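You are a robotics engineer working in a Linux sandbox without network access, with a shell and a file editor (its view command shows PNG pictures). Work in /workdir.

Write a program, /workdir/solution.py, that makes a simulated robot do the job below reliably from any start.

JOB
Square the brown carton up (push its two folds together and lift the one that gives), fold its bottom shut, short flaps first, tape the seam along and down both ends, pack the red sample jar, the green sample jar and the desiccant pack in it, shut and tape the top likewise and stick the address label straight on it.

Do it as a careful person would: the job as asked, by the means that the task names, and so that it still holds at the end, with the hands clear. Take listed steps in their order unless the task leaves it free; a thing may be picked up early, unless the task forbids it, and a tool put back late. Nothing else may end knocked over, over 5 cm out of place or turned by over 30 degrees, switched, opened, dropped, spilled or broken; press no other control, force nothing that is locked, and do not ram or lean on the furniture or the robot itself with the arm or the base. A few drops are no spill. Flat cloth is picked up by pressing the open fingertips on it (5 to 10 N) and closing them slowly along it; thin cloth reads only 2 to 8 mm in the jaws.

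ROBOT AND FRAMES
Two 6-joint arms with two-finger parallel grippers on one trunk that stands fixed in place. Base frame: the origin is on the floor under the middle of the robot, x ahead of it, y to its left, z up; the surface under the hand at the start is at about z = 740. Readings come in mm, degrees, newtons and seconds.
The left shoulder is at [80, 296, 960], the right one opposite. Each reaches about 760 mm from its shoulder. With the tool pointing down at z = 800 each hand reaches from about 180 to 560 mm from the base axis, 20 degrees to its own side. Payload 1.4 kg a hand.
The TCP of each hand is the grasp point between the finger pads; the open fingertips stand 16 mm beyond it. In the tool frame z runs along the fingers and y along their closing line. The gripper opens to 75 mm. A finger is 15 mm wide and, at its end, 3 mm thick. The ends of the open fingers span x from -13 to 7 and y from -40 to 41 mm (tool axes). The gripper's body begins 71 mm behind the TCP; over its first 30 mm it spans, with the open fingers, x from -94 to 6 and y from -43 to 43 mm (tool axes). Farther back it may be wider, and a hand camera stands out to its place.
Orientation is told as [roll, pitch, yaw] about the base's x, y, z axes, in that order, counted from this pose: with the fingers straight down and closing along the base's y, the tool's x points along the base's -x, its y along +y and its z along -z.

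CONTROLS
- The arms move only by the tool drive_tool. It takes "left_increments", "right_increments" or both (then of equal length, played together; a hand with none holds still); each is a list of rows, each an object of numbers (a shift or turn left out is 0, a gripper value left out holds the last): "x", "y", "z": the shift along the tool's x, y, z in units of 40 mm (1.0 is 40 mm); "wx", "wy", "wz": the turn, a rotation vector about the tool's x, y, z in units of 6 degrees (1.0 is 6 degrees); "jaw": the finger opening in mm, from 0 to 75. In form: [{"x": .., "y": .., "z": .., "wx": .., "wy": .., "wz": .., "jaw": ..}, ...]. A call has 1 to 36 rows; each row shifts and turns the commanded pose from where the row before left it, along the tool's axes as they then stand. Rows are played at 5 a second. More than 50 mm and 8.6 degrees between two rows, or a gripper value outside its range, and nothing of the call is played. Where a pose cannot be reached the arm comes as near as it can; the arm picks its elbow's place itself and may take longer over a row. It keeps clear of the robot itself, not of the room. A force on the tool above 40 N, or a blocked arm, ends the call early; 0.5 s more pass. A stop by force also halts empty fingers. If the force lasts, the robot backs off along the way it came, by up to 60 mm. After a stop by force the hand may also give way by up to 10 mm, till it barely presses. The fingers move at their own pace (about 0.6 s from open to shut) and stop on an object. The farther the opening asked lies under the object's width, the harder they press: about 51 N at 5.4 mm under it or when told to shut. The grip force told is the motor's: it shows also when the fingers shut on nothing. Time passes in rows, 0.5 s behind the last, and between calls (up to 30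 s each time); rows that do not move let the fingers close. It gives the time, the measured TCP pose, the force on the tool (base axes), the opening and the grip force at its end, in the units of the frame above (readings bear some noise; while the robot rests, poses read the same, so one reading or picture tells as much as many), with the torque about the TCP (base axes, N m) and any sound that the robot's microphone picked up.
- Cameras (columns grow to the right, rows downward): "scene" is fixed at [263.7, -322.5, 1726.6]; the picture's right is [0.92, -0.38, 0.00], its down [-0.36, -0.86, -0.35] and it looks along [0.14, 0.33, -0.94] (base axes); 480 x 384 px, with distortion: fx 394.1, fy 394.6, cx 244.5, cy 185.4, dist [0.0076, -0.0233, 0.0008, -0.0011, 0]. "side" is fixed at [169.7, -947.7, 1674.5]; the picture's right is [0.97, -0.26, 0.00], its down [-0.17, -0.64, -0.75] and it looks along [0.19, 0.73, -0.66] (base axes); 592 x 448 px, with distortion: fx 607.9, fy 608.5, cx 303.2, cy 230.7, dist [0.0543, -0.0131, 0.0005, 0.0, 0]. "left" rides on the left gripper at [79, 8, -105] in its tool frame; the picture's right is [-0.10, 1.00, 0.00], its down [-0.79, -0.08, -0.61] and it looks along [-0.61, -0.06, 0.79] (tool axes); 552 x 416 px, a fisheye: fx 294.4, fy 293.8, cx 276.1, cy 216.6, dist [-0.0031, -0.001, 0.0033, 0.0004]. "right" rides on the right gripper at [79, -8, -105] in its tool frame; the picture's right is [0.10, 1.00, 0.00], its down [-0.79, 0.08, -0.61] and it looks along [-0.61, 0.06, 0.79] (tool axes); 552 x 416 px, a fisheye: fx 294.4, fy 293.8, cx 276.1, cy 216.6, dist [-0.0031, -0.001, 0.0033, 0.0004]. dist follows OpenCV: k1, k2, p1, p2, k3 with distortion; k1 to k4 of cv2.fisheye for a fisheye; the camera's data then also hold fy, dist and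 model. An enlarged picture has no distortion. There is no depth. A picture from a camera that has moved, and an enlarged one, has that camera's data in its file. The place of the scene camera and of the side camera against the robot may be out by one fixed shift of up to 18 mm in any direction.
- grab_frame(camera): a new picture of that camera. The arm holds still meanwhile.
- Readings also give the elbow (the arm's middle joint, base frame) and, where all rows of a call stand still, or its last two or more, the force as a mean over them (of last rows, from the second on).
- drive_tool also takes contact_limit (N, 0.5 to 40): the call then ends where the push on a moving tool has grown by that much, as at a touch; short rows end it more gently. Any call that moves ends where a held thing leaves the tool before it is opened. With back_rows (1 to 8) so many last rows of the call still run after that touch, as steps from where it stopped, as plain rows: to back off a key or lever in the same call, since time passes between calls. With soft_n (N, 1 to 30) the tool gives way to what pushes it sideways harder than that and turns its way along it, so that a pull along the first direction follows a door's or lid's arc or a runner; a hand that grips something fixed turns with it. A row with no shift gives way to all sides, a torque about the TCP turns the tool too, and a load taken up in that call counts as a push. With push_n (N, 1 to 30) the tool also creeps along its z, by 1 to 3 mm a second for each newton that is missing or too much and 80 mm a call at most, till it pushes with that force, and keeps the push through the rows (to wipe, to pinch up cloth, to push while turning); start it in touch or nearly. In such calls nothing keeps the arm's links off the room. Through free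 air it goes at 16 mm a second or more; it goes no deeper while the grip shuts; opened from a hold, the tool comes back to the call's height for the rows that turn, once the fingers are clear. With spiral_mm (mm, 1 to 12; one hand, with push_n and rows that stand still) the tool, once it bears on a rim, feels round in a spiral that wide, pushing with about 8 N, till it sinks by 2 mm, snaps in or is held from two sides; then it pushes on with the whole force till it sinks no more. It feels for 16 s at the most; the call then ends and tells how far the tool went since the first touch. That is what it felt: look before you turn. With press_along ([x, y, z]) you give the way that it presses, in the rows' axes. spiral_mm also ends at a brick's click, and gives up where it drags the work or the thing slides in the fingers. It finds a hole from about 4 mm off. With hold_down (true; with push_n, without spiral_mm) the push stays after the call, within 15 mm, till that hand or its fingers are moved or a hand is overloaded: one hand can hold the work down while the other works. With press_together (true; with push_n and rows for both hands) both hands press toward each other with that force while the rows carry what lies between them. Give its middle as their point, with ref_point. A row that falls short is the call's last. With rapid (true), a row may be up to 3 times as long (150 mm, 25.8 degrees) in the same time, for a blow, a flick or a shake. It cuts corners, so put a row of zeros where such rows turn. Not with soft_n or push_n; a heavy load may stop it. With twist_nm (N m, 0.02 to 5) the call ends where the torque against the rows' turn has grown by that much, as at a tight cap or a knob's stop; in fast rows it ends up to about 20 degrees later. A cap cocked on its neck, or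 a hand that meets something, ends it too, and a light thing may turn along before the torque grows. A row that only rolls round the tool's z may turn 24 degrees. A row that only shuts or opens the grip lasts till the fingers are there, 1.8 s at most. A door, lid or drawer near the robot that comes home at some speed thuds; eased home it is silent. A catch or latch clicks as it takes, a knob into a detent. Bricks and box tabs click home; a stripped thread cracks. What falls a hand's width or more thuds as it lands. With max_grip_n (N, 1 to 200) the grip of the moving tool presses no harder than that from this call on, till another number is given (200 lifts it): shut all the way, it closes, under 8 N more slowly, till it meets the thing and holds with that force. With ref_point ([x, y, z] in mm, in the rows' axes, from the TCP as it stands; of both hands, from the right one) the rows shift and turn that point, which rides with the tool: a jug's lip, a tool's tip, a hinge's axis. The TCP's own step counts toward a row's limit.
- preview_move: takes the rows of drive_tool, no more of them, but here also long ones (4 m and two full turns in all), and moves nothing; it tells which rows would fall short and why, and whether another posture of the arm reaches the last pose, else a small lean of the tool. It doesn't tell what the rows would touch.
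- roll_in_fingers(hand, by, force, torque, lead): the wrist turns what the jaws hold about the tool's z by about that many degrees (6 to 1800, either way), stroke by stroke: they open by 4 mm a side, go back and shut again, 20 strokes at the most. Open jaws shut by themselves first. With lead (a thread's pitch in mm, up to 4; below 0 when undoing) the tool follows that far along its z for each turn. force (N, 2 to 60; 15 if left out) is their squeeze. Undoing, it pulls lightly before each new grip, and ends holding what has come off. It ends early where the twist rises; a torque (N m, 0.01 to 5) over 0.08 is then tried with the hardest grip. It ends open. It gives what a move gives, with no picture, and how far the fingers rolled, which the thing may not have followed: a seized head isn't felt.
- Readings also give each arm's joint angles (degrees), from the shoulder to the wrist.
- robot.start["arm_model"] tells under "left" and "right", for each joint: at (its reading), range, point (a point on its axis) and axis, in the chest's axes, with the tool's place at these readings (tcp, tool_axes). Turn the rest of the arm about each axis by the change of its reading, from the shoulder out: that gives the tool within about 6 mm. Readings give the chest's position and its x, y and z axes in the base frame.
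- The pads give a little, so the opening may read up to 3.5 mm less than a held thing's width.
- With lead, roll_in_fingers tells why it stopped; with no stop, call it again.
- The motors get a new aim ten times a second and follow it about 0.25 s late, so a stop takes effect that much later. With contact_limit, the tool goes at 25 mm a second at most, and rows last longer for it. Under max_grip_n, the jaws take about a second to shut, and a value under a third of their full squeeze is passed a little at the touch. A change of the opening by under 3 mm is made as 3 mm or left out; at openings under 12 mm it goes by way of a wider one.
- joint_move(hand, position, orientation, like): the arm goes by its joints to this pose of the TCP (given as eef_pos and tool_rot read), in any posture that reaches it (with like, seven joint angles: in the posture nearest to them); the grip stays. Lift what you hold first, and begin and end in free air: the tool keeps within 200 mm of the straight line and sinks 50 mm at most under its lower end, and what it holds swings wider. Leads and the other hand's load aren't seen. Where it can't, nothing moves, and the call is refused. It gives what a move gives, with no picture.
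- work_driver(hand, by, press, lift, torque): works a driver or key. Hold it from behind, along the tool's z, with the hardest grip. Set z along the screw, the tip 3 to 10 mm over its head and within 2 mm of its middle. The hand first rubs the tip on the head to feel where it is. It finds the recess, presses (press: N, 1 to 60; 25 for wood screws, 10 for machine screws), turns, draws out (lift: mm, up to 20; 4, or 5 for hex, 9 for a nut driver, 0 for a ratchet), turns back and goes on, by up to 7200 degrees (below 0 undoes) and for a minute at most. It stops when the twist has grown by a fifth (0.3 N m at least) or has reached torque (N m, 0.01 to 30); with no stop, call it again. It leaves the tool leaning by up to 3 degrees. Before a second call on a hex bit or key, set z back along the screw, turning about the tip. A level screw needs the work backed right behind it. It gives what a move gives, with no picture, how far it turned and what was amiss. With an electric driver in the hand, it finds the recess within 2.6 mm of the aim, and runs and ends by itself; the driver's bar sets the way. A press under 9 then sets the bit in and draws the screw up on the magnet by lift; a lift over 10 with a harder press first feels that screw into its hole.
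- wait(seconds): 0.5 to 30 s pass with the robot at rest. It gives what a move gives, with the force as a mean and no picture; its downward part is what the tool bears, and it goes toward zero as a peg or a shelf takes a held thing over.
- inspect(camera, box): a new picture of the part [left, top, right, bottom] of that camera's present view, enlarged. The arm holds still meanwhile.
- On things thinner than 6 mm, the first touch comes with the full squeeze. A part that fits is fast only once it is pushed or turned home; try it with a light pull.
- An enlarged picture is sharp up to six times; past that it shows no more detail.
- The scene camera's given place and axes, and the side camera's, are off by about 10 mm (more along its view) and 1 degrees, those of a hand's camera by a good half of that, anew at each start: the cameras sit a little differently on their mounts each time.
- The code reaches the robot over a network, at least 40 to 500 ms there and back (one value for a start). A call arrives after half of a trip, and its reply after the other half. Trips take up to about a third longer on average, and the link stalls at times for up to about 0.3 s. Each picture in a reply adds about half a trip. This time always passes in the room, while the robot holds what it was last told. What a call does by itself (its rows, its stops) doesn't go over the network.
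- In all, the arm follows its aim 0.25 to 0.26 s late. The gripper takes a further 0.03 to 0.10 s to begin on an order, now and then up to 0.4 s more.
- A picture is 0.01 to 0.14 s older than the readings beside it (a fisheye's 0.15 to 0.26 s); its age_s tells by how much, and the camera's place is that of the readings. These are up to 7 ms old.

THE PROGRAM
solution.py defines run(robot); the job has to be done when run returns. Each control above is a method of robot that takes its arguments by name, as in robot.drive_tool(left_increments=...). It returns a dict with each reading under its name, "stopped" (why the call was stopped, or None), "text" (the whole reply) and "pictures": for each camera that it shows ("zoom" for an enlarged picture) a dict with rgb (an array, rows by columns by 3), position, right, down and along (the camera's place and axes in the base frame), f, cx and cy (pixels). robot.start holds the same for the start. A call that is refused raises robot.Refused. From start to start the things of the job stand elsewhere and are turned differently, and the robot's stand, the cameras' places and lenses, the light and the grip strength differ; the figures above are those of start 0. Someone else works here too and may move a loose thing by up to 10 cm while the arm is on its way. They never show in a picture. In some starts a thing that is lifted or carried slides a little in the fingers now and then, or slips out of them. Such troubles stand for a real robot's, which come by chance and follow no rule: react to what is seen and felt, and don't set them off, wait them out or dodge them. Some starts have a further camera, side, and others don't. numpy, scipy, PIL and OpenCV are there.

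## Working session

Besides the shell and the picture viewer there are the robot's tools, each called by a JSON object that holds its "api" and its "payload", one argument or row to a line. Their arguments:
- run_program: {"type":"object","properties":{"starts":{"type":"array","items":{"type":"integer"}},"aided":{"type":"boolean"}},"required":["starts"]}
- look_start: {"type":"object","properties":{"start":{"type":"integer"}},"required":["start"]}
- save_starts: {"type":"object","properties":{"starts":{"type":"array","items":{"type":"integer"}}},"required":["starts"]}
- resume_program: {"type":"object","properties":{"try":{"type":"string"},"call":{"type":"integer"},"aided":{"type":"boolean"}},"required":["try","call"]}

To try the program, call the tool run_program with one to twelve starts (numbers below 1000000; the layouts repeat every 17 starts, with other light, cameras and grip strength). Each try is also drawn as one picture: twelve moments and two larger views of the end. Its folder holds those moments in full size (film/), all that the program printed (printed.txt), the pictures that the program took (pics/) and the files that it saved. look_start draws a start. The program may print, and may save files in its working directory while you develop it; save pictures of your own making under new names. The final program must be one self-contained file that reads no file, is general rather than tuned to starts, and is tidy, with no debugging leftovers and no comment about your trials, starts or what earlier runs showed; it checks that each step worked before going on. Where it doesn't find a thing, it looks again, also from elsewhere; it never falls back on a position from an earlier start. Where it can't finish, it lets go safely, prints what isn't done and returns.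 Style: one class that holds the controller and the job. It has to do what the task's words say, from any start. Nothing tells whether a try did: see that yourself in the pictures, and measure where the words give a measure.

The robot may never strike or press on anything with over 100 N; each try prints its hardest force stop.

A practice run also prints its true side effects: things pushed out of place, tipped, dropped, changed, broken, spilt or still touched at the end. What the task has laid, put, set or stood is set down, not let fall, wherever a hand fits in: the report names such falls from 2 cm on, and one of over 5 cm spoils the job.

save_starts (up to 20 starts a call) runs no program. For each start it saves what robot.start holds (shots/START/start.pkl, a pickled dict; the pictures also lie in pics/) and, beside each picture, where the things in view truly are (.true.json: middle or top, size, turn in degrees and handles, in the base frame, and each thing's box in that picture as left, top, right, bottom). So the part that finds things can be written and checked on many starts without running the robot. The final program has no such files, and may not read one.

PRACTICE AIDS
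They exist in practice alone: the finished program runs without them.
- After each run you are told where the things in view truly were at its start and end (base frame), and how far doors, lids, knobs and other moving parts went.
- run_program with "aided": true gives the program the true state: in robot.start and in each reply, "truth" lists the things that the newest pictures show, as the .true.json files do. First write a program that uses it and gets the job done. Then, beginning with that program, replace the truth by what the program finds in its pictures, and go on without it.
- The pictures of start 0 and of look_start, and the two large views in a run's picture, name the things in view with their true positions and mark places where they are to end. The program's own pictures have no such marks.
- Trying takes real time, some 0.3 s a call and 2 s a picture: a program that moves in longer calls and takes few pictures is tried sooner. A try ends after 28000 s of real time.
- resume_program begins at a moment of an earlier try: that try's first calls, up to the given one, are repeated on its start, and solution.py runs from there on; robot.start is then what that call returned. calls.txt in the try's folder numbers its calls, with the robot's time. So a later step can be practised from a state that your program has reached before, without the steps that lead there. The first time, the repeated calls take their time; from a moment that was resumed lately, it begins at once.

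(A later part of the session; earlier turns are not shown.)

```bash
cd /workdir; cat src/c_see.py
```

```text
    # ---- cameras

    def shoot(self, name, centre=None, radius=0):
        """A new picture as log brightness and two log colour ratios; enlarged about a point if given."""
        if centre is None:
            reply = self.robot.grab_frame(camera=name)
        else:
            camera = self.view(self.given[name] | {'name': name})
            middle, size = project(camera, centre), vec(*camera['size'])
            half = np.minimum(radius * camera['f'] / norm(centre - camera['position']) * size / size[1], size / 2)
            middle = np.clip(middle, half, size - half)
            reply = self.robot.inspect(camera=name, box=np.r_[middle - half, middle + half].round().astype(int).tolist())
        picture = reply['pictures'][name if centre is None else 'zoom']
        return self.develop(picture, name, self.joints(name) if name in HANDS else None)

    @staticmethod
    def develop(picture, name, joints):
        red, green, blue = np.log(cv2.GaussianBlur(picture['rgb'].astype(np.float32), (0, 0), .7) + 4).transpose(2, 0, 1)
        light, warm, green = (red + green + blue) / 3, red - blue, green - (red + blue) / 2
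        grey = (abs(warm) < .3) & (abs(green) < .2) & (light > np.percentile(light, 40))
        light, warm, green = (image - np.median(image[grey]) for image in (light, warm, green))
        hues = {'card': ramp(warm, .25, .45) * ramp(warm, 1.05, .85) * ramp(green, -.2, -.1),
                'orange': ramp(warm, .85, 1.1) * ramp(green, -.25, -.1),
                'red': ramp(warm, .5, .8) * ramp(green, -.15, -.3),
                'green': ramp(green, .15, .3),
                'blue': ramp(warm, -.3, -.55) * ramp(light, -1.4, -1.1)}
        bare = ramp(abs(warm), .45, .25) * ramp(abs(green), .25, .15) * ramp(light, -.85, -.6)
        return picture | {'name': name, 'joints': joints, 'light': light, 'warm': warm, 'hues': hues,
                          'evidence': np.array([0 * bare] + [hue - bare for hue in hues.values()], np.float32)}

    def view(self, picture):
        """The picture with its camera where the calibration says that it truly is."""
        name, position = picture['name'], vec(*picture['position'])
        axes = np.c_[picture['right'], picture['down'], picture['along']]
        if name in HANDS:
            read, true = forward(name, picture['joints']), self.pose(name, picture['joints'])
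            turn = true[1] @ read[1].T
            position, axes = true[0] + turn @ (position - read[0]), turn @ axes
        mount = self.mount[name]
        return picture | {'position': position + axes @ mount[:3], 'axes': axes @ turned(mount[3:])}

    @staticmethod
    def rim(boxes, spacing):
        """Points along the boards' long edges: board, place and direction in the board's frame."""
        index, places, directions = [], [], []
        for i, half in enumerate(boxes[2]):
            for axis in (0, 2):
                count = int(2 * half[axis] / spacing)
                for face, end in ((1, 1), (1, -1), (-1, 1), (-1, -1)):
                    place = np.full((count, 3), float(end))
                    place[:, axis], place[:, 1] = (np.arange(count) + .5) / count * 2 - 1, face
                    index.append(np.full(count, i))
                    places.append(place * half)
                    directions.append(np.tile(np.eye(3)[axis], (count, 1)))
        return map(np.concatenate, (index, places, directions))

    @staticmethod
    def spots(boxes, index, places):
        return boxes[0][index] + np.einsum('nij,nj->ni', boxes[1][index], places)

    def outline(self, camera, boxes, spacing=10):
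        """Points of the boards' silhouette, their pixels and their outward normals."""
        index, places, directions = self.rim(boxes, spacing)
        points = self.spots(boxes, index, places)
        directions = np.einsum('nij,nj->ni', boxes[1][index], directions)
        rays = points - camera['position']
        out = np.cross(rays / norm(rays)[:, None], directions)
        keep = (norm(out) > .25) & (rays @ camera['axes'][:, 2] > .3 * norm(rays))
        out *= (np.sign((out * (points - boxes[0][index])).sum(1)) / np.maximum(norm(out), 1e-6))[:, None]
        for beyond in (.3, 4):
            keep &= np.isinf(cast(boxes, camera['position'], rays + out * beyond)[0])
        pixels = project(camera, points)
        normals = (project(camera, points + directions) - pixels)[:, ::-1] * (1, -1)
        normals *= (np.sign((normals * (project(camera, points + out) - pixels)).sum(1)) / (norm(normals) + 1e-9))[:, None]
        return index[keep], places[keep], pixels[keep], normals[keep]

    @staticmethod
    def border(camera, pixels, normals, reach):
        """How far along each normal card gives way to grey; nan where it does not."""
        t = np.arange(-reach - 5, reach + 5.1, .5)
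        lines = pixels[:, None] + normals[:, None] * t[:, None]
        warm, light = sample(camera['warm'], lines), sample(camera['light'], lines)
        inside = warm[(warm > .35) & (warm < 1)]
        if len(inside) < 20:
            return np.full(len(pixels), np.nan)
        warm = warm / np.median(inside)
        lit = light > np.nanpercentile(light[:, -6:], 70) - .85
        k = np.arange(9, len(t) - 10)
        edge = ((warm[:, k] > .5) & (warm[:, k + 1] <= .5) & (abs(warm[:, k - 8] - 1.1) < .45) & (warm[:, k + 9] < .33)
                & lit[:, k + 6] & lit[:, k + 9])
        i, j = np.arange(len(pixels)), k[np.where(edge, abs(t[k]), np.inf).argmin(1)]
        return np.where(edge.any(1), t[j] + .5 * (warm[i, j] - .5) / (warm[i, j] - warm[i, j + 1] + 1e-9), np.nan)

    def track(self, scene, prior, sigma, reaches=(30, 16, 8, 4, 3)):
        """Fit x so that the silhouettes of scene(x), a list of (camera, boxes), lie on the pictures'
        edges.  Returns x and for each picture the share of its silhouette that agrees."""
        x, sigma = vec(*prior), vec(*sigma)

        def misses(x):
            return [((project(camera, self.spots(boxes, index, places)) - pixels) * normals).sum(1)
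                    for (camera, boxes), (index, places, pixels, normals) in zip(scene(x), matches)]

        for reach in reaches:
            matches, counts = [], []
            for camera, boxes in scene(x):
                index, places, pixels, normals = self.outline(camera, boxes)
                shift = self.border(camera, pixels, normals, reach)
                found = np.isfinite(shift)
                matches.append([a[found] for a in (index, places, pixels + normals * shift[:, None], normals)])
                counts.append(max(len(found), 1))
            miss = np.concatenate(misses(x))
            slope = np.array([np.concatenate(misses(x + .01 * e)) - miss for e in np.diag(sigma)]).T / .01
            change = np.zeros(len(x))
            for scale in np.geomspace(reach, max(reach / 5, .8), 6):
                weight = (1 + ((miss + slope @ change) / scale) ** 2) ** -2 / max(scale, 1.5) ** 2
                change = -np.linalg.solve(slope.T @ (slope * weight[:, None]) + np.eye(len(x)),
                                          slope.T @ (weight * miss) + (x - prior) / sigma)
            x = x + change * sigma
        return x, vec(*[(abs(miss) < 2).sum() / count for miss, count in zip(misses(x), counts)])

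    @staticmethod
    def overlap(camera, solids):
        """How many pixels of their own hue, less those of bare table, some convex solids cover.
        Each solid is (hue, corner points)."""
        canvas = np.zeros(camera['light'].shape, np.uint8)
        for hue, points in sorted(solids, key=lambda solid: -norm(solid[1].mean(0) - camera['position'])):
            hull = cv2.convexHull((project(camera, points) * 16).astype(np.int32))
            cv2.fillConvexPoly(canvas, hull, 1 + list(camera['hues']).index(hue), shift=4)
        return sum(cv2.sumElems(cv2.copyTo(camera['evidence'][k + 1], (canvas == k + 1).view(np.uint8)))[0]
                   for k, hue in enumerate(camera['hues']) if hue in dict(solids))

    @staticmethod
    def overhead(camera, centre, half, height, scale):
        """The picture's hues redrawn on a level plane, with x down the rows and y along the columns."""
        x, y = (centre[k] + scale * np.arange(-int(half[k] / scale), int(half[k] / scale) + 1) for k in (0, 1))
        points = np.stack(np.broadcast_arrays(x[:, None], y[None], height), -1)
        pixels = project(camera, points)
        light, warm = sample(camera['light'], pixels), sample(camera['warm'], pixels)
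        grey = (abs(warm) < .15) & (light > -.7)
        light = light - (np.median(light[grey]) if grey.any() else 0)
        hues = {name: sample(image, pixels) for name, image in camera['hues'].items()}
        hues['white'] = ramp(light, .08, .22) * ramp(abs(warm), .4, .25)
        hues['dark'] = ramp(light, -.45, -.7) * ramp(warm, .4, .25)
        return points, {name: np.nan_to_num(image).astype(np.float32) for name, image in hues.items()}

    def match(self, camera, centre, half, height, parts, headings, scale=1.5, without=()):
        """Best place and heading of a flat template, and its score of at most 1.  Each part is
        (colour, weight, x, y, half length, half width); a half width of None makes a disc."""
        points, colours = self.overhead(camera, centre, half, height, scale)
        for boxes in without:
            hidden = np.isfinite(cast(boxes, camera['position'], points.reshape(-1, 3) - camera['position'])[0])
            colours = {name: image * ~hidden.reshape(image.shape) for name, image in colours.items()}
        size = int(max(np.hypot(abs(p[2]) + p[4], abs(p[3]) + (p[5] or p[4])) for p in parts) / scale) + 1
        u, v = np.mgrid[-size:size + 1, -size:size + 1] * scale

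        def score(heading):
            c, s = cs(heading)
            kernels = {part[0]: 0 for part in parts}
            for colour, weight, x, y, length, width in parts:
                a, b = c * u + s * v - x, c * v - s * u - y
                depth = length - np.hypot(a, b) if width is None else np.minimum(length - abs(a), width - abs(b))
                kernels[colour] += weight * ramp(depth, -scale / 2, scale / 2).astype(np.float32)
            total = sum(cv2.filter2D(colours[name], -1, kernel, borderType=cv2.BORDER_CONSTANT)
                        for name, kernel in kernels.items())
            total = cv2.GaussianBlur(total, (0, 0), 1.5) / sum(np.maximum(k, 0).sum() for k in kernels.values())
            return total.max(), heading, points[np.unravel_index(total.argmax(), total.shape)][:2]

        best = max(map(score, headings), key=lambda result: result[0])
        if len(headings) > 1:
            step = headings[1] - headings[0]
            best = max(map(score, best[1] + step * np.linspace(-.8, .8, 9)), key=lambda result: result[0])
        return vec(*best[2], best[1]), best[0]

    # ---- finding things

    def boards(self, state):
        """The carton at (x, y, heading, shear, four flap angles).  Lying, it rests on its front wall with
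        its top toward the heading, and the flaps are the bottom's; standing, the seam runs along the
        heading, and the flaps are the upper ones."""
        x, y, heading, shear, *flaps = (*state, 2, 0, 0, 0, 0) if len(state) == 3 else state
        if self.stance == LYING:
            centre, axes = vec(x, y, TABLE + CARD + 80 * cs(shear)[1]), rz(heading) @ np.c_[EY, EZ, EX]
            return panels(centre, axes, shear, (flaps, [0] * 4))
        under = [90 * (self.stance == UPRIGHT)] * 4
        return panels(vec(x, y, TABLE + HINGE[self.stance] - 50.5), rz(heading), shear, (under, flaps))

    def cover(self, cameras, state):
        solids = [('card', points) for points in corners(self.boards(state))]
        return sum(self.overlap(camera, solids) for camera in cameras)

    def hunt(self, cameras, state):
        """The state with the place that fits best, should the carton have been shifted."""
        def score(place):
            stray = norm((place - state[:3]) * (1, 1, 2))
            return self.cover(cameras, np.r_[place, state[3:]]) * (1 - .02 * stray / (stray + 50))

        fits = [climb(score, state[:3] + (0, 0, turn), (40, 40, 16), 4) for turn in (0, 50, -50)]
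        return np.r_[max(fits, key=lambda fit: fit[1])[0], state[3:]]

    def expect(self, place=None, shear=None, flaps=None):
        """Change what is believed of the carton."""
        for part, value in ((slice(0, 3), place), (3, shear), (slice(4, 8), flaps)):
            if value is not None:
                self.carton[part] = value
        self.things['carton'] = self.boards(self.carton)

    def locate(self):
        """Measure the carton's place, shear and flaps from the scene camera and both hands."""
        self.park()
        pictures = [self.shoot('scene', spot(self.carton, (0, 0, 80)), 310), *map(self.shoot, HANDS)]
        cameras = [self.view(picture) for picture in pictures]
        guesses = []
        for self.stance, state in filter(None, (self.rival, (self.stance, self.carton))):
            state = self.hunt(cameras[:1], state)
            guesses.append((self.cover(cameras, state), self.stance, state))
        _, self.stance, state = max(guesses, key=lambda guess: guess[0])
        steps = vec(12, 12, 6, 24, 40, 40, 40, 40)
        state = climb(lambda x: self.cover(cameras, x) - 8 * abs((x - state) / steps).sum(), state, steps, 4)[0]

        def scene(x):
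            boards = self.boards(x[:8])
            return [(camera | {'axes': camera['axes'] @ turned([*slip, 0])}, boards)
                    for camera, slip in zip(cameras, x[8:].reshape(3, 2))]

        sigma = [8, 8, 4, 5] + [8] * 4 + [.03, .03] + [.15] * 4
        state, shares = self.track(scene, np.r_[state, np.zeros(6)], sigma, (8, 5, 3))
        if shares.max() < .4 or shares.mean() < .3:
            raise RuntimeError('the carton is not seen as expected')
        self.carton, self.rival = state[:8], None
        self.expect()

    def glance(self, *hands):
        """Make sure, from the waiting hands, that the carton has not been moved."""
        found = self.hunt([self.view(self.shoot(hand)) for hand in hands], self.carton)
        if norm((found - self.carton)[:3] * (1, 1, 2)) > 22:
            self.expect(found[:3])
            raise RuntimeError('the carton has been moved')

    def search_flat(self, camera):
        """Rough place of the flat carton; its two slots tell which way round it lies."""
        parts = [('card', 2, 0, 0, 130, 195), ('card', -1, 0, 0, 150, 215)]
        place, score = self.match(camera, (480, -150), (380, 480), TABLE + 8, parts, range(-90, 90, 5), 4)
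        if score < .5:
            raise RuntimeError('the flat carton is not in view')
        place = self.track(lambda x: [(camera, self.boards(x))], place, (20, 20, 5), (12, 6, 3))[0]

        def slot(side):
            lines = np.array([[(x, 35 * side + y, 0) for y in (-12, 0, 12)] for x in (-120, -100, -80, 80, 100, 120)])
            light = sample(camera['light'], project(camera, vec(*place[:2], TABLE + 8) + lines @ rz(place[2]).T))
            return np.nanmean(light @ (1, -2, 1))

        return vec(*place[:2], wrap(place[2] + 180 * (slot(-1) > slot(1))))

    def vantage_points(self, hand, place, count):
        """Widely differing postures from which a hand's camera sees the flat carton."""
        centre, found = vec(*place[:2], TABLE), []
        other = self.body(OTHER[hand])
        corners = centre + np.array([(x, y, 0) for x in (-130, 130) for y in (-195, 195)]) @ rz(place[2]).T
        for _ in range(20000):
            heading, pitch, roll, away, nod = self.random.uniform((0, 0, 0, 330, 5), (360, 55, 360, 470, 18))
            lens = aim(heading, pitch, roll)
            eye = centre - lens[:, 2] * away
            lens = lens @ ry(-nod)
            seen = (corners - eye) @ lens
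            if (abs(np.degrees(np.arctan2(seen[:, :2], seen[:, 2:]))) > (38, 48)).any():
                continue
            waypoint = way(eye, lens @ ry(37.7), at=LENS)
            q, margin = self.solve(hand, waypoint)
            if margin > 8:
                body = self.body(hand, q=q, opening=0)
                if min(*self.gaps(body, self.things.values()), self.apart(body, other)) > 40:
                    found.append((q, waypoint))
            if len(found) == 150:
                break
        chosen = found[:1]
        while len(chosen) < count:
            chosen.append(max(found, key=lambda a: min(norm(a[0] - b[0]) for b in chosen)))
        return [waypoint for q, waypoint in sorted(chosen, key=lambda a: a[0][5])]

    def adjust(self, pictures, place):
        """Fit joint offsets, camera mounts and the flat carton's place to the pictures."""
        def scene(x):
            self.offset = {LEFT: x[3:9], RIGHT: x[9:15]}
            self.mount = {LEFT: x[15:21], RIGHT: x[21:27], 'scene': x[27:33]}
            self.base = {hand: (SHOULDER[hand] + x[33:36] * SIDE[hand] + x[36] * EZ, turned([*x[37:], 0]))
                         for hand in HANDS}
            boxes = self.boards(x[:3])
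            return [(self.view(picture), boxes) for picture in pictures]

        sigma = [30, 30, 3] + [1, 1, 1, 3, 3, 3] * 2 + [4, 4, 5, .5, .5, .5] * 2 + [14, 14, 18, 1, 1, 1, 4, 2, 2, 6, .5, 1]
        x, shares = self.track(scene, np.r_[place, np.zeros(36)], sigma, (60, 45, 30, 16, 8, 4, 3, 3))
        scene(x)
        self.resync_targets()
        return x[:3], shares

    def note_placard(self, flat):
        """The placard leans back somewhere behind the flat carton."""
        foot = vec(max(655, flat[0] + 190), -105, TABLE)
        self.things['placard'] = (foot + ry(25) @ (100, 0, 170))[None], ry(25)[None], vec((100, 300, 200))

    def calibrate(self):
        """Find the readings' and the cameras' errors with the flat carton as the target."""
        for hand in (RIGHT, LEFT):
            self.park(hand)
            self.anchor(hand)
        for _ in range(3):
            place = self.search_flat(self.view(self.shoot('scene')))
            self.note_placard(place)
            pictures = []
            for hand in HANDS:
                for waypoint in self.vantage_points(hand, place, 7):
                    self.transit(hand, waypoint, jaw=0, step=45)
                    pictures.append(self.shoot(hand))
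                self.park(hand)
                pictures.append(self.shoot(hand))
            pictures.append(self.shoot('scene', vec(*place[:2], TABLE), 290))
            place, shares = self.adjust(pictures, place)
            if np.sort(shares)[2] > .4 and shares[-1] > .5:
                self.carton = np.r_[place, 2, np.zeros(4)]
                return
        raise RuntimeError('the cameras could not be calibrated')

    def find(self, name, camera, near=None):
        """Place (x, y, heading) of a jar, the desiccant pack, the label or the tape gun, or None."""
        jar = TABLE + 30, [(name, 1.5, 0, 0, 25, None), (name, -.5, 0, 0, 40, None)], [0], .45
        height, parts, headings, least = {
            'red': jar, 'green': jar,
            'pack': (TABLE + 22, [('white', 2, 0, 0, 45, 24), ('white', -1, 0, 0, 57, 36)], range(0, 180, 6), .45),
            'label': (TABLE + 75, [('white', 2, 0, 0, 57, 38), ('white', -1, 0, 0, 69, 50),
                                   ('dark', .5, 26, 0, 60, 59), ('dark', -.5, 0, 0, 57, 38)], range(-60, 60, 4), .45),
            'gun': (TABLE + 50, [('blue', 3, 2, 0, 62, 11), ('blue', 1, 129.5, 26.5, 33, None),
                                 ('orange', .5, 129.5, 26.5, 54, None), ('orange', -.5, 129.5, 26.5, 33, None)],
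                    range(-60, 100, 4), .5)}[name]
        centre, half = ((480, -530), (330, 260)) if name == 'gun' else ((500, 130), (320, 330))
        if near is not None:
            centre, half = near[:2], (300, 300) if name == 'gun' else (170, 170)
        without = [self.things[key] for key in ('feeder', 'placard') if name == 'pack' and key in self.things]
        place, score = self.match(camera, centre, half, height, parts, headings, without=without)
        if score < least:
            return None
        if name in SOLIDS:
            steps = (8, 8, 4 * (name == 'gun'))
            place = climb(lambda x: self.overlap(camera, [(hue, spot(x, p)) for hue, p in SOLIDS[name]]), place, steps)[0]
        return place

    @staticmethod
    def bounds(name, place):
        parts = {'label': [(26, 0, 59, 60, 37), (-45, 0, 14, 38, 38)], 'pack': [(0, 0, 45, 24, 12)],
                 'gun': [(94, -15, 155, 31, 30), (129.5, 26.5, 38, 54, 30), (129.5, 26.5, 54, 38, 30)]}
        return joined(box(spot(place, (x, y, half[2])), place[2], half)
                      for x, y, *half in parts.get(name, [(0, 0, 24, 24, 20)]))

    def note(self, name, place):
        """Remember where a thing is, also as an obstacle."""
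        self.place[name] = place
        self.things['feeder' if name == 'label' else name] = self.bounds(name, place)

    def look_from_above(self, hand, point, height=290):
        """A picture from a hand's camera above a point on the table."""
        outward = np.degrees(np.arctan2(*(point - SHOULDER[hand])[1::-1]))
        options = [way(vec(*point[:2], TABLE + height) - rz(outward) @ (back, 0, 0), aim(outward, pitch), at=LENS)
                   for pitch, back in ((-15, 30), (-8, 70), (0, 110), (10, 160), (20, 220), (25, 280), (30, 340))]
        self.transit(hand, self.choose(options, lambda option: {hand: [option]}, without=(), opening=75), jaw=75)
        return self.view(self.shoot(hand))

    def survey(self):
        """Find the label, the goods and the gun, from the scene camera and else from the hands."""
        missing = ['label', 'red', 'green', 'pack', 'gun']
        looks = [(None, None), (RIGHT, (480, -520)), (LEFT, (470, 170)), (LEFT, (400, 270)), (LEFT, (520, 60)),
                 (RIGHT, (400, -560)), (RIGHT, (550, -460))]
        for hand, point in looks:
            wanted = [name for name in missing if (name == 'gun') == (hand == RIGHT)]
            if wanted:
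                camera = self.look_from_above(hand, vec(*point, TABLE), 350) if hand else self.view(self.shoot('scene', vec(490, 140, TABLE), 330))
                for name in wanted:
                    place = self.find(name, camera) if name != 'pack' or 'label' not in missing else None
                    if place is not None:
                        self.note(name, place)
                        missing.remove(name)
        if missing:
            raise RuntimeError('not found: ' + ', '.join(missing))
        self.surveyed()

    def surveyed(self):
        """The table reaches at least as far as what stands on it."""
        del self.things['anything']
        self.expect()
        feet = np.concatenate([corners(self.things[name]).reshape(-1, 3) for name in (*GOODS, 'feeder', 'carton', 'gun')])
        self.near_edge = feet[:, 0].min() - 10
        self.choose_home()
```

```bash
cd /workdir; cat src/d_erect.py
```

```text
    # ---- erecting the carton

    def folds(self, wall, angle, force, lift=0, out=0, floor=(4, 0)):
        """Both hands on the flat carton's folds, the right one swung up about the lower wall's edge."""
        c, s = cs(angle)
        lean = ry(-25) @ rx(-35) if angle < 40 else ry(-30) @ rx(-52)
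        return {LEFT: local(wall, (-20, 118 + out, floor[0] + lift * (out > 0)), lean @ DOWN, (0, -force, -3 * (force > 0))),
                RIGHT: local(wall, (-20, -115 - (163 - min(angle, 5)) * c - 5 * s - out, floor[1] + lift + 150 * s),
                             ry(-lift / 4 * (out > 0)) @ rx(angle / 3) @ DOWN, (0, force, -.3 * force * s))}

    def squaring(self, wall, angle, force=0, weight=0, out=0, lift=0):
        """The left hand as a stop, and the right one's open fingers astride the tube's upper edge."""
        c, s = cs(angle)
        point = (-20, -115 - 126 * c - CARD * s - out, CARD + 126 * s - CARD * c + lift)
        return {LEFT: self.folds(wall, 0, force, lift, out)[LEFT],
                RIGHT: local(wall, point, ry(-lift / 4) @ rx(30) @ DOWN, (0, force, -weight), (-3, -37.5, 16),
                             (-.066 * weight, 0, 0))}

    @staticmethod
    def locking(wall, angle, force=0, off=4):
        """The left hand on the lying tube's left flap."""
        c, s = cs(angle)
        return local(wall, (-47 - 62 * c - off * s, 115 - 62 * s + off * c, 42),
                     aim(angle * 2 / 3 - 80, 60, 65 + angle * 2 / 9), (force * s, -force * c, 0))

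    def raising(self, tube, heading, share, up=18, back=0):
        """The left hand on the lying tube's upper flap, some share of the way to standing it on end."""
        (c, s), tilt = cs(tube[3]), ry(90 * share)
        point = tilt @ (-112, 96 - 80 * c, 80 * s + CARD / 2) + EZ * (vec(84, 131) @ cs(90 * share) + up)
        place = tube[:3] + (vec(*self.home, 0) - 15 * EX - tube[:3]) * share
        return local(place, point, tilt @ aim(heading, min(87, 74 + 50 * share - back / 8 * (share == 0)), 90), at=(0, 0, back))

    def plan_opening(self, flat):
        wall = moved(flat, 0, 80)
        start, hold = self.folds(wall, 0, 0, out=18), self.squaring(wall, 89, 2, 15)
        return both(start, self.folds(wall, 0, 18, 18), self.folds(wall, 70, 3), self.squaring(wall, 59, out=25),
                    hold | {LEFT: self.locking(wall, 0, off=25)}, hold | {LEFT: self.locking(wall, 85, 5.5)})

    @staticmethod
    def clearance(a, b):
        """Distance between two sets of boxes that stand on the table."""
        grid = np.array([(x, y, -1) for x in np.linspace(-1, 1, 5) for y in np.linspace(-1, 1, 5)])
        return min(distance((u[0][:, None] + (grid * u[2][:, None]) @ u[1].transpose(0, 2, 1)).reshape(-1, 3), v).min()
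                   for u, v in ((a, b), (b, a)))

    @staticmethod
    def sweep(start, end):
        """The ground that the flat carton covers on its way."""
        return joined(box(spot(place, (0, 0, 0)), place[2], (131, 197, 30)) for place in np.linspace(start, end, 6))

    def leeway(self, start, end, names=('feeder', 'placard')):
        return self.clearance(self.sweep(start, end), joined(self.things[name] for name in names))

    def choose_home(self):
        """The spot on which the standing carton is worked."""
        spots = [HOME - (0, y) for y in range(0, 61, 10)]
        self.home = max(spots, key=lambda at: min(165, distance(vec(*at, TABLE)[None], self.things['feeder'])[0]))

    def choose_flat(self):
        """The place at which the flat carton is opened."""
        now = self.carton[:3]
        places = [vec(*place) for place in product((445, 460, 430), range(-290, -100, 15), (0, -10, 10))]
        places.sort(key=lambda place: norm((place - now) * (.3, .3, 1)) + norm((place - (445, -200, 0)) * (1, .5, 3)))

        def room(place, without=('gun', *GOODS)):
            return min(self.room(self.plan_opening(place), ('carton', *without), 0), self.leeway(place, place))

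        if (abs(now - (445, -200, 0)) < (35, 105, 14)).all() and room(now) > 4:
            return now
        return next((place for without in ((), GOODS, ('gun', *GOODS)) for place in places if room(place, without) > 7),
                    max(places[:40], key=room))

    def make_room(self, *ways):
        """Put aside the gun and the goods that lie where the carton or the hands have to go; returns that zone.
        The ways are the places through which the flat carton will pass."""
        ground = joined([*(box((*self.home, TABLE), heading, (140, 58, 30)) for heading in range(0, 180, 45)),
                         *map(self.sweep, ways, ways[1:])])
        zone = joined([ground, *(box(spot(flat, centre), flat[2], half) for flat in ways[-1:] for centre, half in (
            ((-20, 250, 0), (120, 110, 30)), ((20, -210, 0), (65, 35, 30))))])
        for name in ('gun', *GOODS):
            if name in self.things and (self.clearance(ground, self.things[name]) < 4 or ways and self.room(
                    self.plan_opening(ways[-1]), set(self.things) - {name}, 0) < 2):
                self.look_for(name)
                if name == 'gun':
                    self.ready_gun(zone, [FORWARD])
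                else:
                    self.put_aside(name, zone)
        return zone

    def plan_slide(self, goal):
        """Places through which the flat carton gets to a goal, past the fixed things and if it can be past all."""
        now = self.carton[:3].copy()
        vias = product((goal[0], now[0]), (goal[1], now[1], -250, -290), (goal[2], now[2], (goal[2] + now[2]) / 2))
        places = [now, goal, *(via for via in map(np.array, vias) if min(norm(via - now), norm(via - goal)) > 20)]
        costs = cdist(places, places) + 80
        for names in (('feeder', 'placard'), ['gun'], *([name] for name in GOODS)):
            least = min(8, self.leeway(now, now, names) - 1, self.leeway(goal, goal, names) - 1)
            for i, j in combinations(range(len(places)), 2):
                short = max(0, least - self.leeway(places[i], places[j], names))
                costs[[i, j], [j, i]] += (200 + 100 * short * (len(names) > 1)) * (short > 0)
        before, order = dijkstra(costs, indices=1, return_predecessors=True)[1], [0]
        while order[-1] != 1:
            order.append(before[order[-1]])
        return [places[k] for k in order]

    def drag(self, goal):
        """Slide the flat carton some way toward a place, under two pressing fingertips."""
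        now = self.carton[:3].copy()
        end = now + (goal - now) / max(1, abs(goal[2] - now[2]) / 45)
        line = rz(-(now[2] + end[2]) / 2)

        def tip(hand, posture, share, z=9, force=0, pull=0):
            point = line @ (-5, 105 * SIDE[hand], z)
            here, there = (spot(now + (end - now) * f, point) for f in (share, share + .01))
            return way(here, aim(*posture), pull * (there - here) / (norm(there - here) + .05) - force * EZ)

        postures = [(heading, pitch) for pitch in (10, 25, 40, 55) for heading in (0, -25, -50, 25)]
        postures = {hand: self.choose(postures, lambda p: {hand: [tip(hand, p, f, z, 6) for f in (0, 1) for z in (9, 50)]},
                                      opening=0) for hand in HANDS}

        def tips(*arguments):
            return {hand: tip(hand, postures[hand], *arguments) for hand in HANDS}

        self.approach(tips(0, 50), 0)
        self.move(both(tips(0, 10), tips(0, 9, 6), *(tips(f, 9, 6, 3.6) for f in np.linspace(0, 1, 6))), step=10, hold=2)
        self.expect(end)
        self.move(both(tips(1, 9), tips(1, 60)))

    def open_tube(self):
        """Push the two folds together and lift the right one."""
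        wall = moved(self.carton, 0, 80)
        self.approach(self.folds(wall, 0, 0, 40, 18), 0)
        self.move(self.folds(wall, 0, 0, out=18, floor=(-3, -6)), step=6, hold=1)
        floor = [self.point(hand)[2] - TABLE for hand in HANDS]

        def push(angle, force, lift=0, out=0):
            return self.folds(wall, angle, force, lift, out, floor)

        self.move(push(0, 3, 2), step=6)
        self.move(push(0, 16, 6), step=10)
        self.move(push(0, 18, 18), step=4)
        self.rival = self.stance, self.carton.copy()
        self.expect(moved(wall, 0, -41), 59)
        self.move(both(push(15, 15), push(30, 8)), step=12, hold=1)
        if max(self.miss(hand) for hand in HANDS) > 22:
            self.move(both(push(25, 2), push(5, 0, out=10)), step=12)
            raise RuntimeError('the folds did not give')
        self.move(both(push(50, 4), push(70, 3), push(55, 0), push(50, 0, 10, 15), push(50, 0, 70, 35)), step=12)

    def lock_tube(self):
        """Press the tube square and fold in a short bottom flap, which keeps it so."""
        shear = self.carton[3]
        wall = moved(self.carton, 0, 80 * cs(shear)[0])
        self.approach(self.squaring(wall, shear, out=25, lift=50), {LEFT: 0, RIGHT: 75})
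        self.move(self.squaring(wall, shear, out=20))
        self.move(both(*(self.squaring(wall, max(angle, shear), force, weight)
                         for angle, force, weight in ((shear + 3, 2, 0), (75, 3, 1), (88, 3, 3), (89, 2, 15)))), step=8)
        self.expect(moved(wall, 0, -1), 89)
        self.move({LEFT: [self.folds(wall, 0, 0, lift, out)[LEFT] for lift, out in ((12, 15), (70, 40))]})
        self.transit(LEFT, self.locking(wall, 0, off=25))
        self.move({LEFT: [self.locking(wall, angle, min(5.5, 2 + angle / 5)) for angle in range(0, 86, 5)]}, step=8, hold=2)
        self.expect(moved(wall, 0, -12), 81, (0, 39, 0, 0))
        self.move({LEFT: [self.locking(wall, 60), self.locking(wall, 40), self.locking(wall, 0, off=25)]}, step=20)
        self.move({RIGHT: [self.squaring(wall, 87)[RIGHT], self.squaring(wall, 84, out=30, lift=70)[RIGHT]]}, step=12)

    def square_up(self):
        for _ in range(12):
            self.locate()
            shear, flap = self.carton[[3, 5]]
            if shear > 72 and flap > 15:
                return
            if shear > 35:
                self.lock_tube()
                continue
            flat = self.choose_flat()
            if norm(flat - self.carton[:3]) > 0:
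                places = self.plan_slide(flat)
                self.make_room(*places)
                self.drag(places[1])
            else:
                self.make_room(flat, flat)
                self.open_tube()
        raise RuntimeError('the carton does not stay square')

    def stand_up(self):
        """Take the tube by its upper flap and stand it on end, bottom up."""
        if self.stance != LYING:
            return
        tube = self.carton.copy()

        def path(heading):
            at = partial(self.raising, tube, heading)
            return [at(0, -10, 60), at(0, 3), *map(at, np.linspace(.05, 1, 11)), at(1, -3), at(1, 0, 60)]

        path = path(self.choose((-65, -72, -58, -80), lambda heading: {LEFT: path(heading)}))
        self.approach({LEFT: path[0]}, 50)
        self.move({LEFT: path[1]})
        self.pinch_card(LEFT)
        self.rival, self.stance = (LYING, tube), INVERTED
        self.expect(vec(*self.home, 90) - 15 * EX, 180 - tube[3], tube[[6, 5, 4, 7]])
        self.move({LEFT: path[2:-2]}, turn=5)
        self.move({LEFT: path[-2]}, step=6)
        self.grip(LEFT, 45)
        self.move({LEFT: path[-1]})
        self.locate()
        require(self.stance == INVERTED, 'the carton does not stand')
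```

```bash
cd /workdir; cat src/e_close.py src/f_fill.py src/z_tail.py
```

```text
    # ---- folding the flaps

    def facing(self, heading):
        """Describe the standing carton from the end that lies nearest to a heading."""
        if abs(wrap(self.carton[2] - heading)) > 90:
            self.carton[2] += 180
            self.carton[4:] = np.roll(self.carton[4:], 2)
        self.carton[2] = heading + wrap(self.carton[2] - heading)
        return self.carton[:3].copy()

    def on_flap(self, place, side, angle, along=92, pitch=68, force=0, up=0, back=0):
        """A hand that pinches a long flap at some angle; with a force it folds the flap and holds the carton down."""
        bend, (c, s) = rx(side * angle), cs(self.carton[3])
        point = vec(-80 * c * side, 80 * s * side, HINGE[self.stance] + up) + bend @ (along, CARD / 2 * side, 55)
        torque = side * (.5 - .055 * force * cs(angle)[1]) * (force > 0) * EX
        return local(place, point, bend @ aim(180, pitch), -force * EZ, (0, 0, back), torque)

    def bring_home(self, heading):
        """Slide and turn the standing carton to the working spot by one of its long flaps."""
        for _ in range(4):
            now, goal = self.facing(heading), vec(*self.home, heading)
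            if norm((now - goal) * (.7, 1, 2.5)) < 27:
                return
            self.make_room()
            goal = now + (goal - now) / max(1, abs(goal[2] - now[2]) / 70)

            def path(grasp):
                hand, side, turn, along, pitch = grasp
                angle = self.carton[5 + side]

                def at(share, up, back=0):
                    return self.on_flap(now + (goal - now) * share + (0, 0, turn), side * round(cs(turn)[0]), angle,
                                        along, pitch, 0, up, back)

                return {hand: [at(0, 30, 45), at(0, 0), *(at(f, 4) for f in np.linspace(0, 1, 6)), at(1, -2), at(1, 30, 45)]}

            grasps = product((RIGHT, LEFT), (-1, 1), (0, 180), (0, 40, -40, 90), (20, 35, 50, 65))
            (hand, path), = path(self.choose(sorted(grasps, key=lambda g: abs(g[3])), path)).items()
            self.approach({hand: path[0]}, 60)
            self.move({hand: path[1]})
            self.pinch_card(hand)
            self.expect(goal)
            self.move({hand: path[2:-1]}, hold=1)
            self.grip(hand, 50)
            self.move({hand: path[-1]})
            self.locate()
        raise RuntimeError('the carton does not get to the working spot')

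    def fold_short(self):
        """Overbend both short flaps at once, so that they stay nearly shut."""
        if self.carton[[5, 7]].min() > 58:
            return
        self.bring_home(90)
        place, rest = self.facing(90), dict(zip(HANDS, self.carton[[5, 7]]))

        def tip(hand, posture, angle, off=4, force=0):
            (c, s), side = cs(angle), SIDE[hand]
            point = (side * (116 - 62 * s + off * c), 0, HINGE[self.stance] - 3 + 62 * c + off * s)
            axes = aim(90 + 90 * side + posture[0] * side, posture[1] - max(angle, 0) / 12)
            return local(place, point, axes, (-side * c * force, 0, -s * force))

        def tips(posture):
            return {hand: [tip(hand, posture, rest[hand] / 2, 45),
                           *(tip(hand, posture, rest[hand] + (122 - rest[hand]) * f, 4, 5.3 * min(1, .3 + 3 * f))
                             for f in np.linspace(0, 1, 15)),
                           tip(hand, posture, 102), tip(hand, posture, 82, 10), tip(hand, posture, 72, 45)]
                    for hand in HANDS}

        paths = tips(self.choose([(skew, pitch) for skew in (0, 15, 30) for pitch in (52, 45, 38)], tips, opening=0))
        self.approach({hand: path[0] for hand, path in paths.items()}, 0)
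        self.move({hand: path[1:-3] for hand, path in paths.items()}, step=8, hold=2)
        self.carton[[5, 7]] = 76
        self.expect()
        self.move({hand: path[-3:] for hand, path in paths.items()})
        self.locate()
        require(self.carton[[5, 7]].min() > 58, 'the short flaps do not stay in')

    def fold_long(self):
        """Overbend the long flaps over the short ones, and turn the carton for taping on the way."""
        if self.carton[[4, 6]].min() > 22:
            return
        self.bring_home(90)
        start, hinge = self.facing(90), HINGE[self.stance]
        goal, far, near = vec(*self.home, TAPING + 180), *self.carton[[4, 6]]
        first = partial(self.on_flap, start, -1)

        def wedge(height, pitch, y, force=0):
            return local(start, (0, y, hinge + height), aim(-90, pitch), -force * EZ)

        def keeper(angle, off=4, force=0):
            point = vec(-45, -80, hinge) + rx(-angle) @ (0, -off, 55)
            return local(goal, point, rz(20 - goal[2]) @ ry(-22) @ rz(60) @ DOWN, rx(6 - angle) @ EY * force)

        self.approach({LEFT: first(far, 170), RIGHT: wedge(110, 20, 30)}, {LEFT: 50, RIGHT: 75})
        self.move({RIGHT: [wedge(60, 8, 45), wedge(30, 4, 55), wedge(-28, 4, 55, 6)]}, step=12)
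        self.move({LEFT: first(far)})
        self.pinch_card(LEFT)
        self.move({LEFT: [first(angle, force=5) for angle in np.linspace(far, 33, 4)]}, step=8, turn=4)
        self.move({LEFT: [first(angle, force=5) for angle in (36, 42, 50)],
                   RIGHT: [wedge(10, 6, 55), wedge(55, 10, 50), wedge(110, 20, 35)]}, turn=5)
        self.park(RIGHT)
        self.move({LEFT: [first(76, force=4), first(60, force=2), first(40)]}, step=8, turn=5)
        self.carton[4] = 40
        self.expect(goal)
        first = partial(self.on_flap, goal, -1)
        self.move({LEFT: [*(self.on_flap(place, -1, 40, up=8) for place in np.linspace(start, goal, 6)), first(40, up=-2),
                          first(45, force=4), first(62, force=4)]}, turn=5)
        self.transit(RIGHT, keeper(62, 62), jaw=0)
        self.move({RIGHT: [keeper(60), keeper(60, force=4)]}, step=12)
        self.grip(LEFT, 24)
        self.move({LEFT: first(62, 165)}, step=20)
        self.move({RIGHT: [keeper(angle, force=force) for angle, force in ((70, 7), (80, 9), (90, 11))]}, step=8)
        self.carton[[4, 5, 7]] = 88
        self.expect()
        second = partial(self.on_flap, goal, 1, pitch=50)
        self.transit(LEFT, second(near, 175, up=20), jaw=50)
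        self.move({LEFT: second(near)})
        self.pinch_card(LEFT)
        self.move({LEFT: [second(angle, force=4) for angle in np.linspace(near, 78, 5)]}, step=8, turn=5)
        self.expect(flaps=(53, 80, 38, 80))
        self.move({LEFT: [second(60, force=2), second(40)], RIGHT: [keeper(70, force=2), keeper(48, 40)]}, step=12, turn=5)
        self.grip(LEFT, 30)
        self.move({LEFT: second(40, 170, up=15)}, step=20)
        self.locate()
        require(self.carton[[4, 6]].min() > 22, 'the long flaps do not stay in')

    # ---- taping

    @staticmethod
    def wielding(grasp, roller, axes, force=(0, 0, 0), weight=4.3):
        """The right hand on the gun, whose roller is to be at a point and press with a force."""
        shift, turn = grasp
        torque = np.cross(axes @ (BALANCE - ROLLER) / 1000, weight * EZ)
        return way(roller, axes @ turn, force + weight * EZ, (ROLLER - shift) @ turn, torque)

    def on_gun(self, grasp, place, up=0, weight=0):
        return self.wielding(grasp, spot(place, ROLLER + (29 + up) * EZ), rz(place[2]), weight=weight)

    def gun_room(self, grasp, place):
        return self.room({RIGHT: [self.on_gun(grasp, place, up) for up in (0, 85)]}, ('gun',), 62)

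    def take_gun(self, grasp):
        place = self.place['gun']
        self.transit(RIGHT, self.on_gun(grasp, place, 85), jaw=62)
        self.confirm('gun', RIGHT)
        self.move({RIGHT: self.on_gun(grasp, place)}, step=10, hold=1)
        self.grip(RIGHT, 0)
        require(17 < self.width(RIGHT) < 27, 'the gun is not in the fingers')
        del self.things['gun']
        self.grasp, self.load[RIGHT] = grasp, (GUN - grasp[0]) @ grasp[1]

    def lay_gun(self, place):
        self.move({RIGHT: [self.on_gun(self.grasp, place, 12, 4.3), self.on_gun(self.grasp, place)]}, step=8, turn=4, hold=1)
        self.release(RIGHT, 62)
        self.note('gun', place)
        self.move({RIGHT: self.on_gun(self.grasp, place, 85)})

    def shift_gun(self, goal):
        self.take_gun(FORWARD)
        self.move({RIGHT: [self.on_gun(FORWARD, place, 15, 4.3) for place in (self.place['gun'], goal)]}, step=10, turn=4)
        self.lay_gun(goal)
        self.look_for('gun')

    def ready_gun(self, zone, grasps):
        """See that the gun lies clear of a zone, and so that it can be taken by some grasps."""
        def fits(place, margin):
            return (self.clearance(joined([zone, self.things['placard']]), self.bounds('gun', place)) > 2 * margin
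                    and min(self.gun_room(grasp, place) for grasp in grasps) > margin)

        if fits(self.place['gun'], 3):
            return
        now = self.place['gun']
        places = [vec(x, now[1] + y, heading) for x in np.arange(max(self.near_edge - 10, 280), 500, 20)
                  for y in range(-160, 121, 20) for heading in (-5, 10, 25, 35, 45)]
        places.sort(key=lambda place: norm(spot(place, BALANCE) - spot(now, BALANCE)) + abs(place[2] - 30))
        goal = next((place for margin in (10, 5) for place in places if fits(place, margin)), None)
        require(goal is not None, 'there is no place for the gun')
        self.shift_gun(goal)

    def tape(self):
        """Hold the long flaps shut and run the gun up the far end, along the seam and down the near end."""
        self.look_for('gun')
        self.ready_gun(self.make_room(), (FORWARD, REVERSED))
        self.take_gun(REVERSED)
        self.move({RIGHT: self.on_gun(REVERSED, self.place['gun'], 90, 4.3)}, step=12)
        place, top = self.facing(TAPING), HINGE[self.stance] + CARD
        turn = rz(place[2])

        def roller(x, z, lean, push=0, weight=0):
            return self.wielding(REVERSED, spot(place, (x, 0, top + z)), turn @ rx(90) @ rz(lean - 90), turn @ (push, 0, -weight))

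        def astride(x, y, z, force=0):
            return local(place, (x, y, top + z), aim(0, 32), -force * EZ)

        def beside(x, y, z, force=0):
            return local(place, (x, y, top + z), aim(-32, 48), -force * EZ)

        self.approach({LEFT: astride(-75, 0, 100)}, 75)
        self.move({LEFT: [astride(-75, 0, 50 * (1 - f), 17 * f) for f in np.linspace(0, 1, 6)]}, step=10)
        self.move({LEFT: [astride(-75, 0, 0, force) for force in (22, 22, 17)]}, step=10, jaw=45)
        self.expect(flaps=[90] * 4)
        self.transit(RIGHT, roller(165, -55, 8), step=25)
        self.move({RIGHT: [roller(131, -55, 8), roller(131, -55, 8, -4.5)]}, step=6, hold=2)
        self.probe()
        self.move({RIGHT: [roller(131, -12, 8, -6), roller(131, -12, 8)]}, step=6)
        self.move({RIGHT: [roller(135, 22, 8), roller(112, 22, 12), roller(112, 12, 12, 0, 5)]}, step=6)
        self.probe()
        self.move({RIGHT: roller(45, 12, 15, 0, 10)}, step=6)
        self.move({LEFT: [astride(-75, 0, 0), astride(-85, 0, 30), astride(-140, 60, 60)]}, step=12)
        self.transit(LEFT, beside(-20, 130, 50), jaw=0)
        self.move({RIGHT: [roller(-20, 12, 20, 0, 8), roller(-85, 12, 25, 0, 8)]}, step=8)
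        self.probe()
        self.move({LEFT: [beside(40, 55, 30), beside(40, 55, 0), beside(40, 55, 0, 13)]}, step=12)
        self.move({RIGHT: [roller(-106, 12, 25, 0, 8), roller(-106, 14, 30), roller(-110, 18, 40), roller(-140, 16, 50),
                           roller(-140, -20, 55), roller(-131, -20, 55, 2)]}, step=6)
        self.probe()
        self.move({RIGHT: [roller(-131, -20, 55, 6), roller(-131, -57, 58, 6)]}, step=6)
        self.probe()
        self.move({RIGHT: roller(-131, -57, 30, 5)}, step=6, turn=4)
        self.probe()
        self.move({RIGHT: [roller(-131, -57, 30), roller(-160, -57, 30), roller(-160, 100, 25)]}, step=10)
        self.move({LEFT: [beside(40, 55, 0), beside(10, 90, 50)]})
        self.park(LEFT)
        self.transit(RIGHT, self.on_gun(REVERSED, self.place['gun'], 90, 4.3), step=25)
        self.lay_gun(self.place['gun'])
        self.locate()
        require(self.carton[[4, 6]].min() > 78, 'the tape does not hold')

    # ---- turning over

    def turn_over(self):
        """Squeeze the long walls between the fingertips and roll the carton onto its taped end, a quarter at a time."""
        if self.stance == UPRIGHT:
            return
        start, goal = self.facing(TAPING), vec(*self.home, TAPING)

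        def squeeze(place, angle, height, force=10, out=0):
            return {LEFT: local(place, (0, 83.4 + out, height), aim(-50, 72, -75), -force * EY),
                    RIGHT: local(place, (0, -83.4 - out, height), ry(237 + angle) @ rx(90) @ DOWN @ ry(24), force * EY,
                                 (-7, 0, 16))}

        def quarter(start, low, wide):
            self.move(both(squeeze(start, 0, low, 0, -1), squeeze(start, 0, low)), step=6, hold=2)
            self.probe()
            require(max(self.miss(hand) for hand in HANDS) < 20, 'the carton is not between the fingers')
            self.move(both(*(squeeze(start + (goal - start) * angle / 90, angle, vec(low, wide) @ cs(angle) + 18)
                             for angle in range(0, 91, 10))), step=12, turn=4)
            self.probe()
            self.move(both(squeeze(goal, 90, wide - 3), squeeze(goal, 90, wide - 1, 0), squeeze(goal, 90, wide, 0, 25)), step=8)

        self.approach(squeeze(start, 0, 111, 0, 35), {LEFT: 0, RIGHT: 60})
        quarter(start, 111, 118.4)
        self.rival, self.stance = (INVERTED, self.carton.copy()), UPRIGHT
        self.expect(goal, 90, np.zeros(4))
        self.move(squeeze(goal, 0, 118.4, 0, 25))
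        quarter(goal, 118.4, 74)
        self.locate()
        require(self.stance == UPRIGHT, 'the carton is not turned over')

    def probe(self):
        pass

    # ---- the goods

    def look_for(self, name):
        """Find a thing again, from above where it was and then from further off."""
        last = self.place[name]
        hand = RIGHT if name == 'gun' or last[1] < -40 else LEFT
        middle = spot(last, (100 * (name == 'gun'), 0, 0))
        self.park(OTHER[hand])
        for shift, height in (((0, 0, 0), 290), ((0, 0, 0), 380), ((-60, -60, 0), 330), ((-60, 80, 0), 330)):
            place = self.find(name, self.look_from_above(hand, middle + shift, height), last)
            if place is not None:
                return self.note(name, place)
        self.park(hand)
        place = self.find(name, self.view(self.shoot('scene')))
        require(place is not None, f'the {name} is lost')
        self.note(name, place)

    def confirm(self, name, hand):
        """Make sure, from the waiting hand, that a thing has not been moved."""
        seen = self.find(name, self.view(self.shoot(hand)), self.place[name])
        if seen is not None and norm((seen - self.place[name])[:2]) > 12:
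            self.note(name, seen)
            raise RuntimeError(f'the {name} has been moved')

    def release(self, hand, opening):
        self.grip(hand, opening, max_grip_n=200)
        self.load[hand] = np.zeros((0, 3))

    @staticmethod
    def holding(name, place, pitch, up=0):
        """A hand on one of the goods; the place's heading is the hand's."""
        return local(place, up * EZ + ((-17, 0, 19) if name == 'pack' else (0, 0, 30)), aim(0, pitch), at=(-4, 0, 2))

    def grasp_at(self, name, place, hand, pitch):
        """The place with the heading from which a hand best gets at one of the goods there, or None."""
        headings = (place[2], wrap(place[2] + 180)) if name == 'pack' else (0, -30, 30, -60, 60, -90, 90, 45, 120)
        return self.best([vec(*place[:2], heading) for heading in headings],
                         lambda option: {hand: [self.holding(name, option, pitch, up) for up in (0, 70)]},
                         least=2, without=(name,), opening=68)

    def carry(self, name, hand, pitch, pick, drop, floor=0, hover=70):
        self.park(OTHER[hand])
        self.transit(hand, self.holding(name, pick, pitch, 70), jaw=70)
        self.confirm(name, hand)
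        self.move({hand: self.holding(name, pick, pitch)}, step=10, hold=1)
        self.grip(hand, 0, max_grip_n=30)
        require(36 < self.width(hand) < 56, f'the {name} is not in the fingers')
        position, axes = self.target[hand][:2]
        self.load[hand] = (corners(self.things.pop(name))[0] - position) @ axes
        self.move({hand: self.holding(name, pick, pitch, 70)})
        self.transit(hand, self.holding(name, drop, pitch, hover), step=25)
        self.move({hand: [self.holding(name, drop, pitch, floor + up) for up in (25, 0)]}, step=10, hold=1)
        require(self.width(hand) > 36, f'the {name} has slipped')
        self.release(hand, self.width(hand) + 14)
        self.note(name, drop)
        self.move({hand: self.holding(name, drop, pitch, hover)})

    def put_aside(self, name, zone):
        """Move one of the goods to a free spot beside a zone, if it can be to one from which it can be packed."""
        now, reach = self.place[name], 20 * (name == 'pack')
        others = joined(boxes for other, boxes in self.things.items() if other != name)
        spots = np.array(list(product(np.arange(max(self.near_edge + 40, 280), 620, 20),
                                      np.arange(-440, self.place['label'][1] + 200, 20), [TABLE + 20])))
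        spots = spots[(distance(spots, zone) > 42 + reach) & (distance(spots, others) > 62 + reach)]
        spots = spots[np.argsort(norm(spots[:, :2] - now[:2]) + 2 * norm(spots[:, :2] - (330, -30)))]
        picks = [(hand, pitch, self.grasp_at(name, now, hand, pitch)) for hand in HANDS for pitch in (10, 25, 40, 48)]
        picks = [pick for pick in picks if pick[2] is not None]
        for handy, at, heading in product((True, False), spots[::2], (60, 30, 90, 0) if name == 'pack' else [0]):
            place = vec(*at[:2], heading)
            if not handy or self.grasp_at(name, place, RIGHT, SLOTS[name][2]) is not None:
                for hand, pitch, pick in picks:
                    drop = self.grasp_at(name, place, hand, pitch)
                    if drop is not None:
                        return self.carry(name, hand, pitch, pick, drop)
        raise RuntimeError(f'there is no free spot for the {name}')

    def pack(self, name):
        """Set one of the goods into the carton; one that lies too far off is first brought nearer."""
        heading, ahead, pitch = SLOTS[name]
        for _ in range(3):
            self.bring_home(heading)
            self.look_for(name)
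            pick = self.grasp_at(name, self.place[name], RIGHT, pitch)
            if pick is not None:
                self.carry(name, RIGHT, pitch, pick, moved(self.facing(heading), ahead, 0), 2 * CARD, 195)
                self.packed.append(name)
                del self.things[name]
                return self.locate()
            self.put_aside(name, self.make_room())
        raise RuntimeError(f'the {name} cannot be brought into the carton')

def run(robot):
    with warnings.catch_warnings():
        warnings.simplefilter('ignore')
        Packer(robot).work()
```

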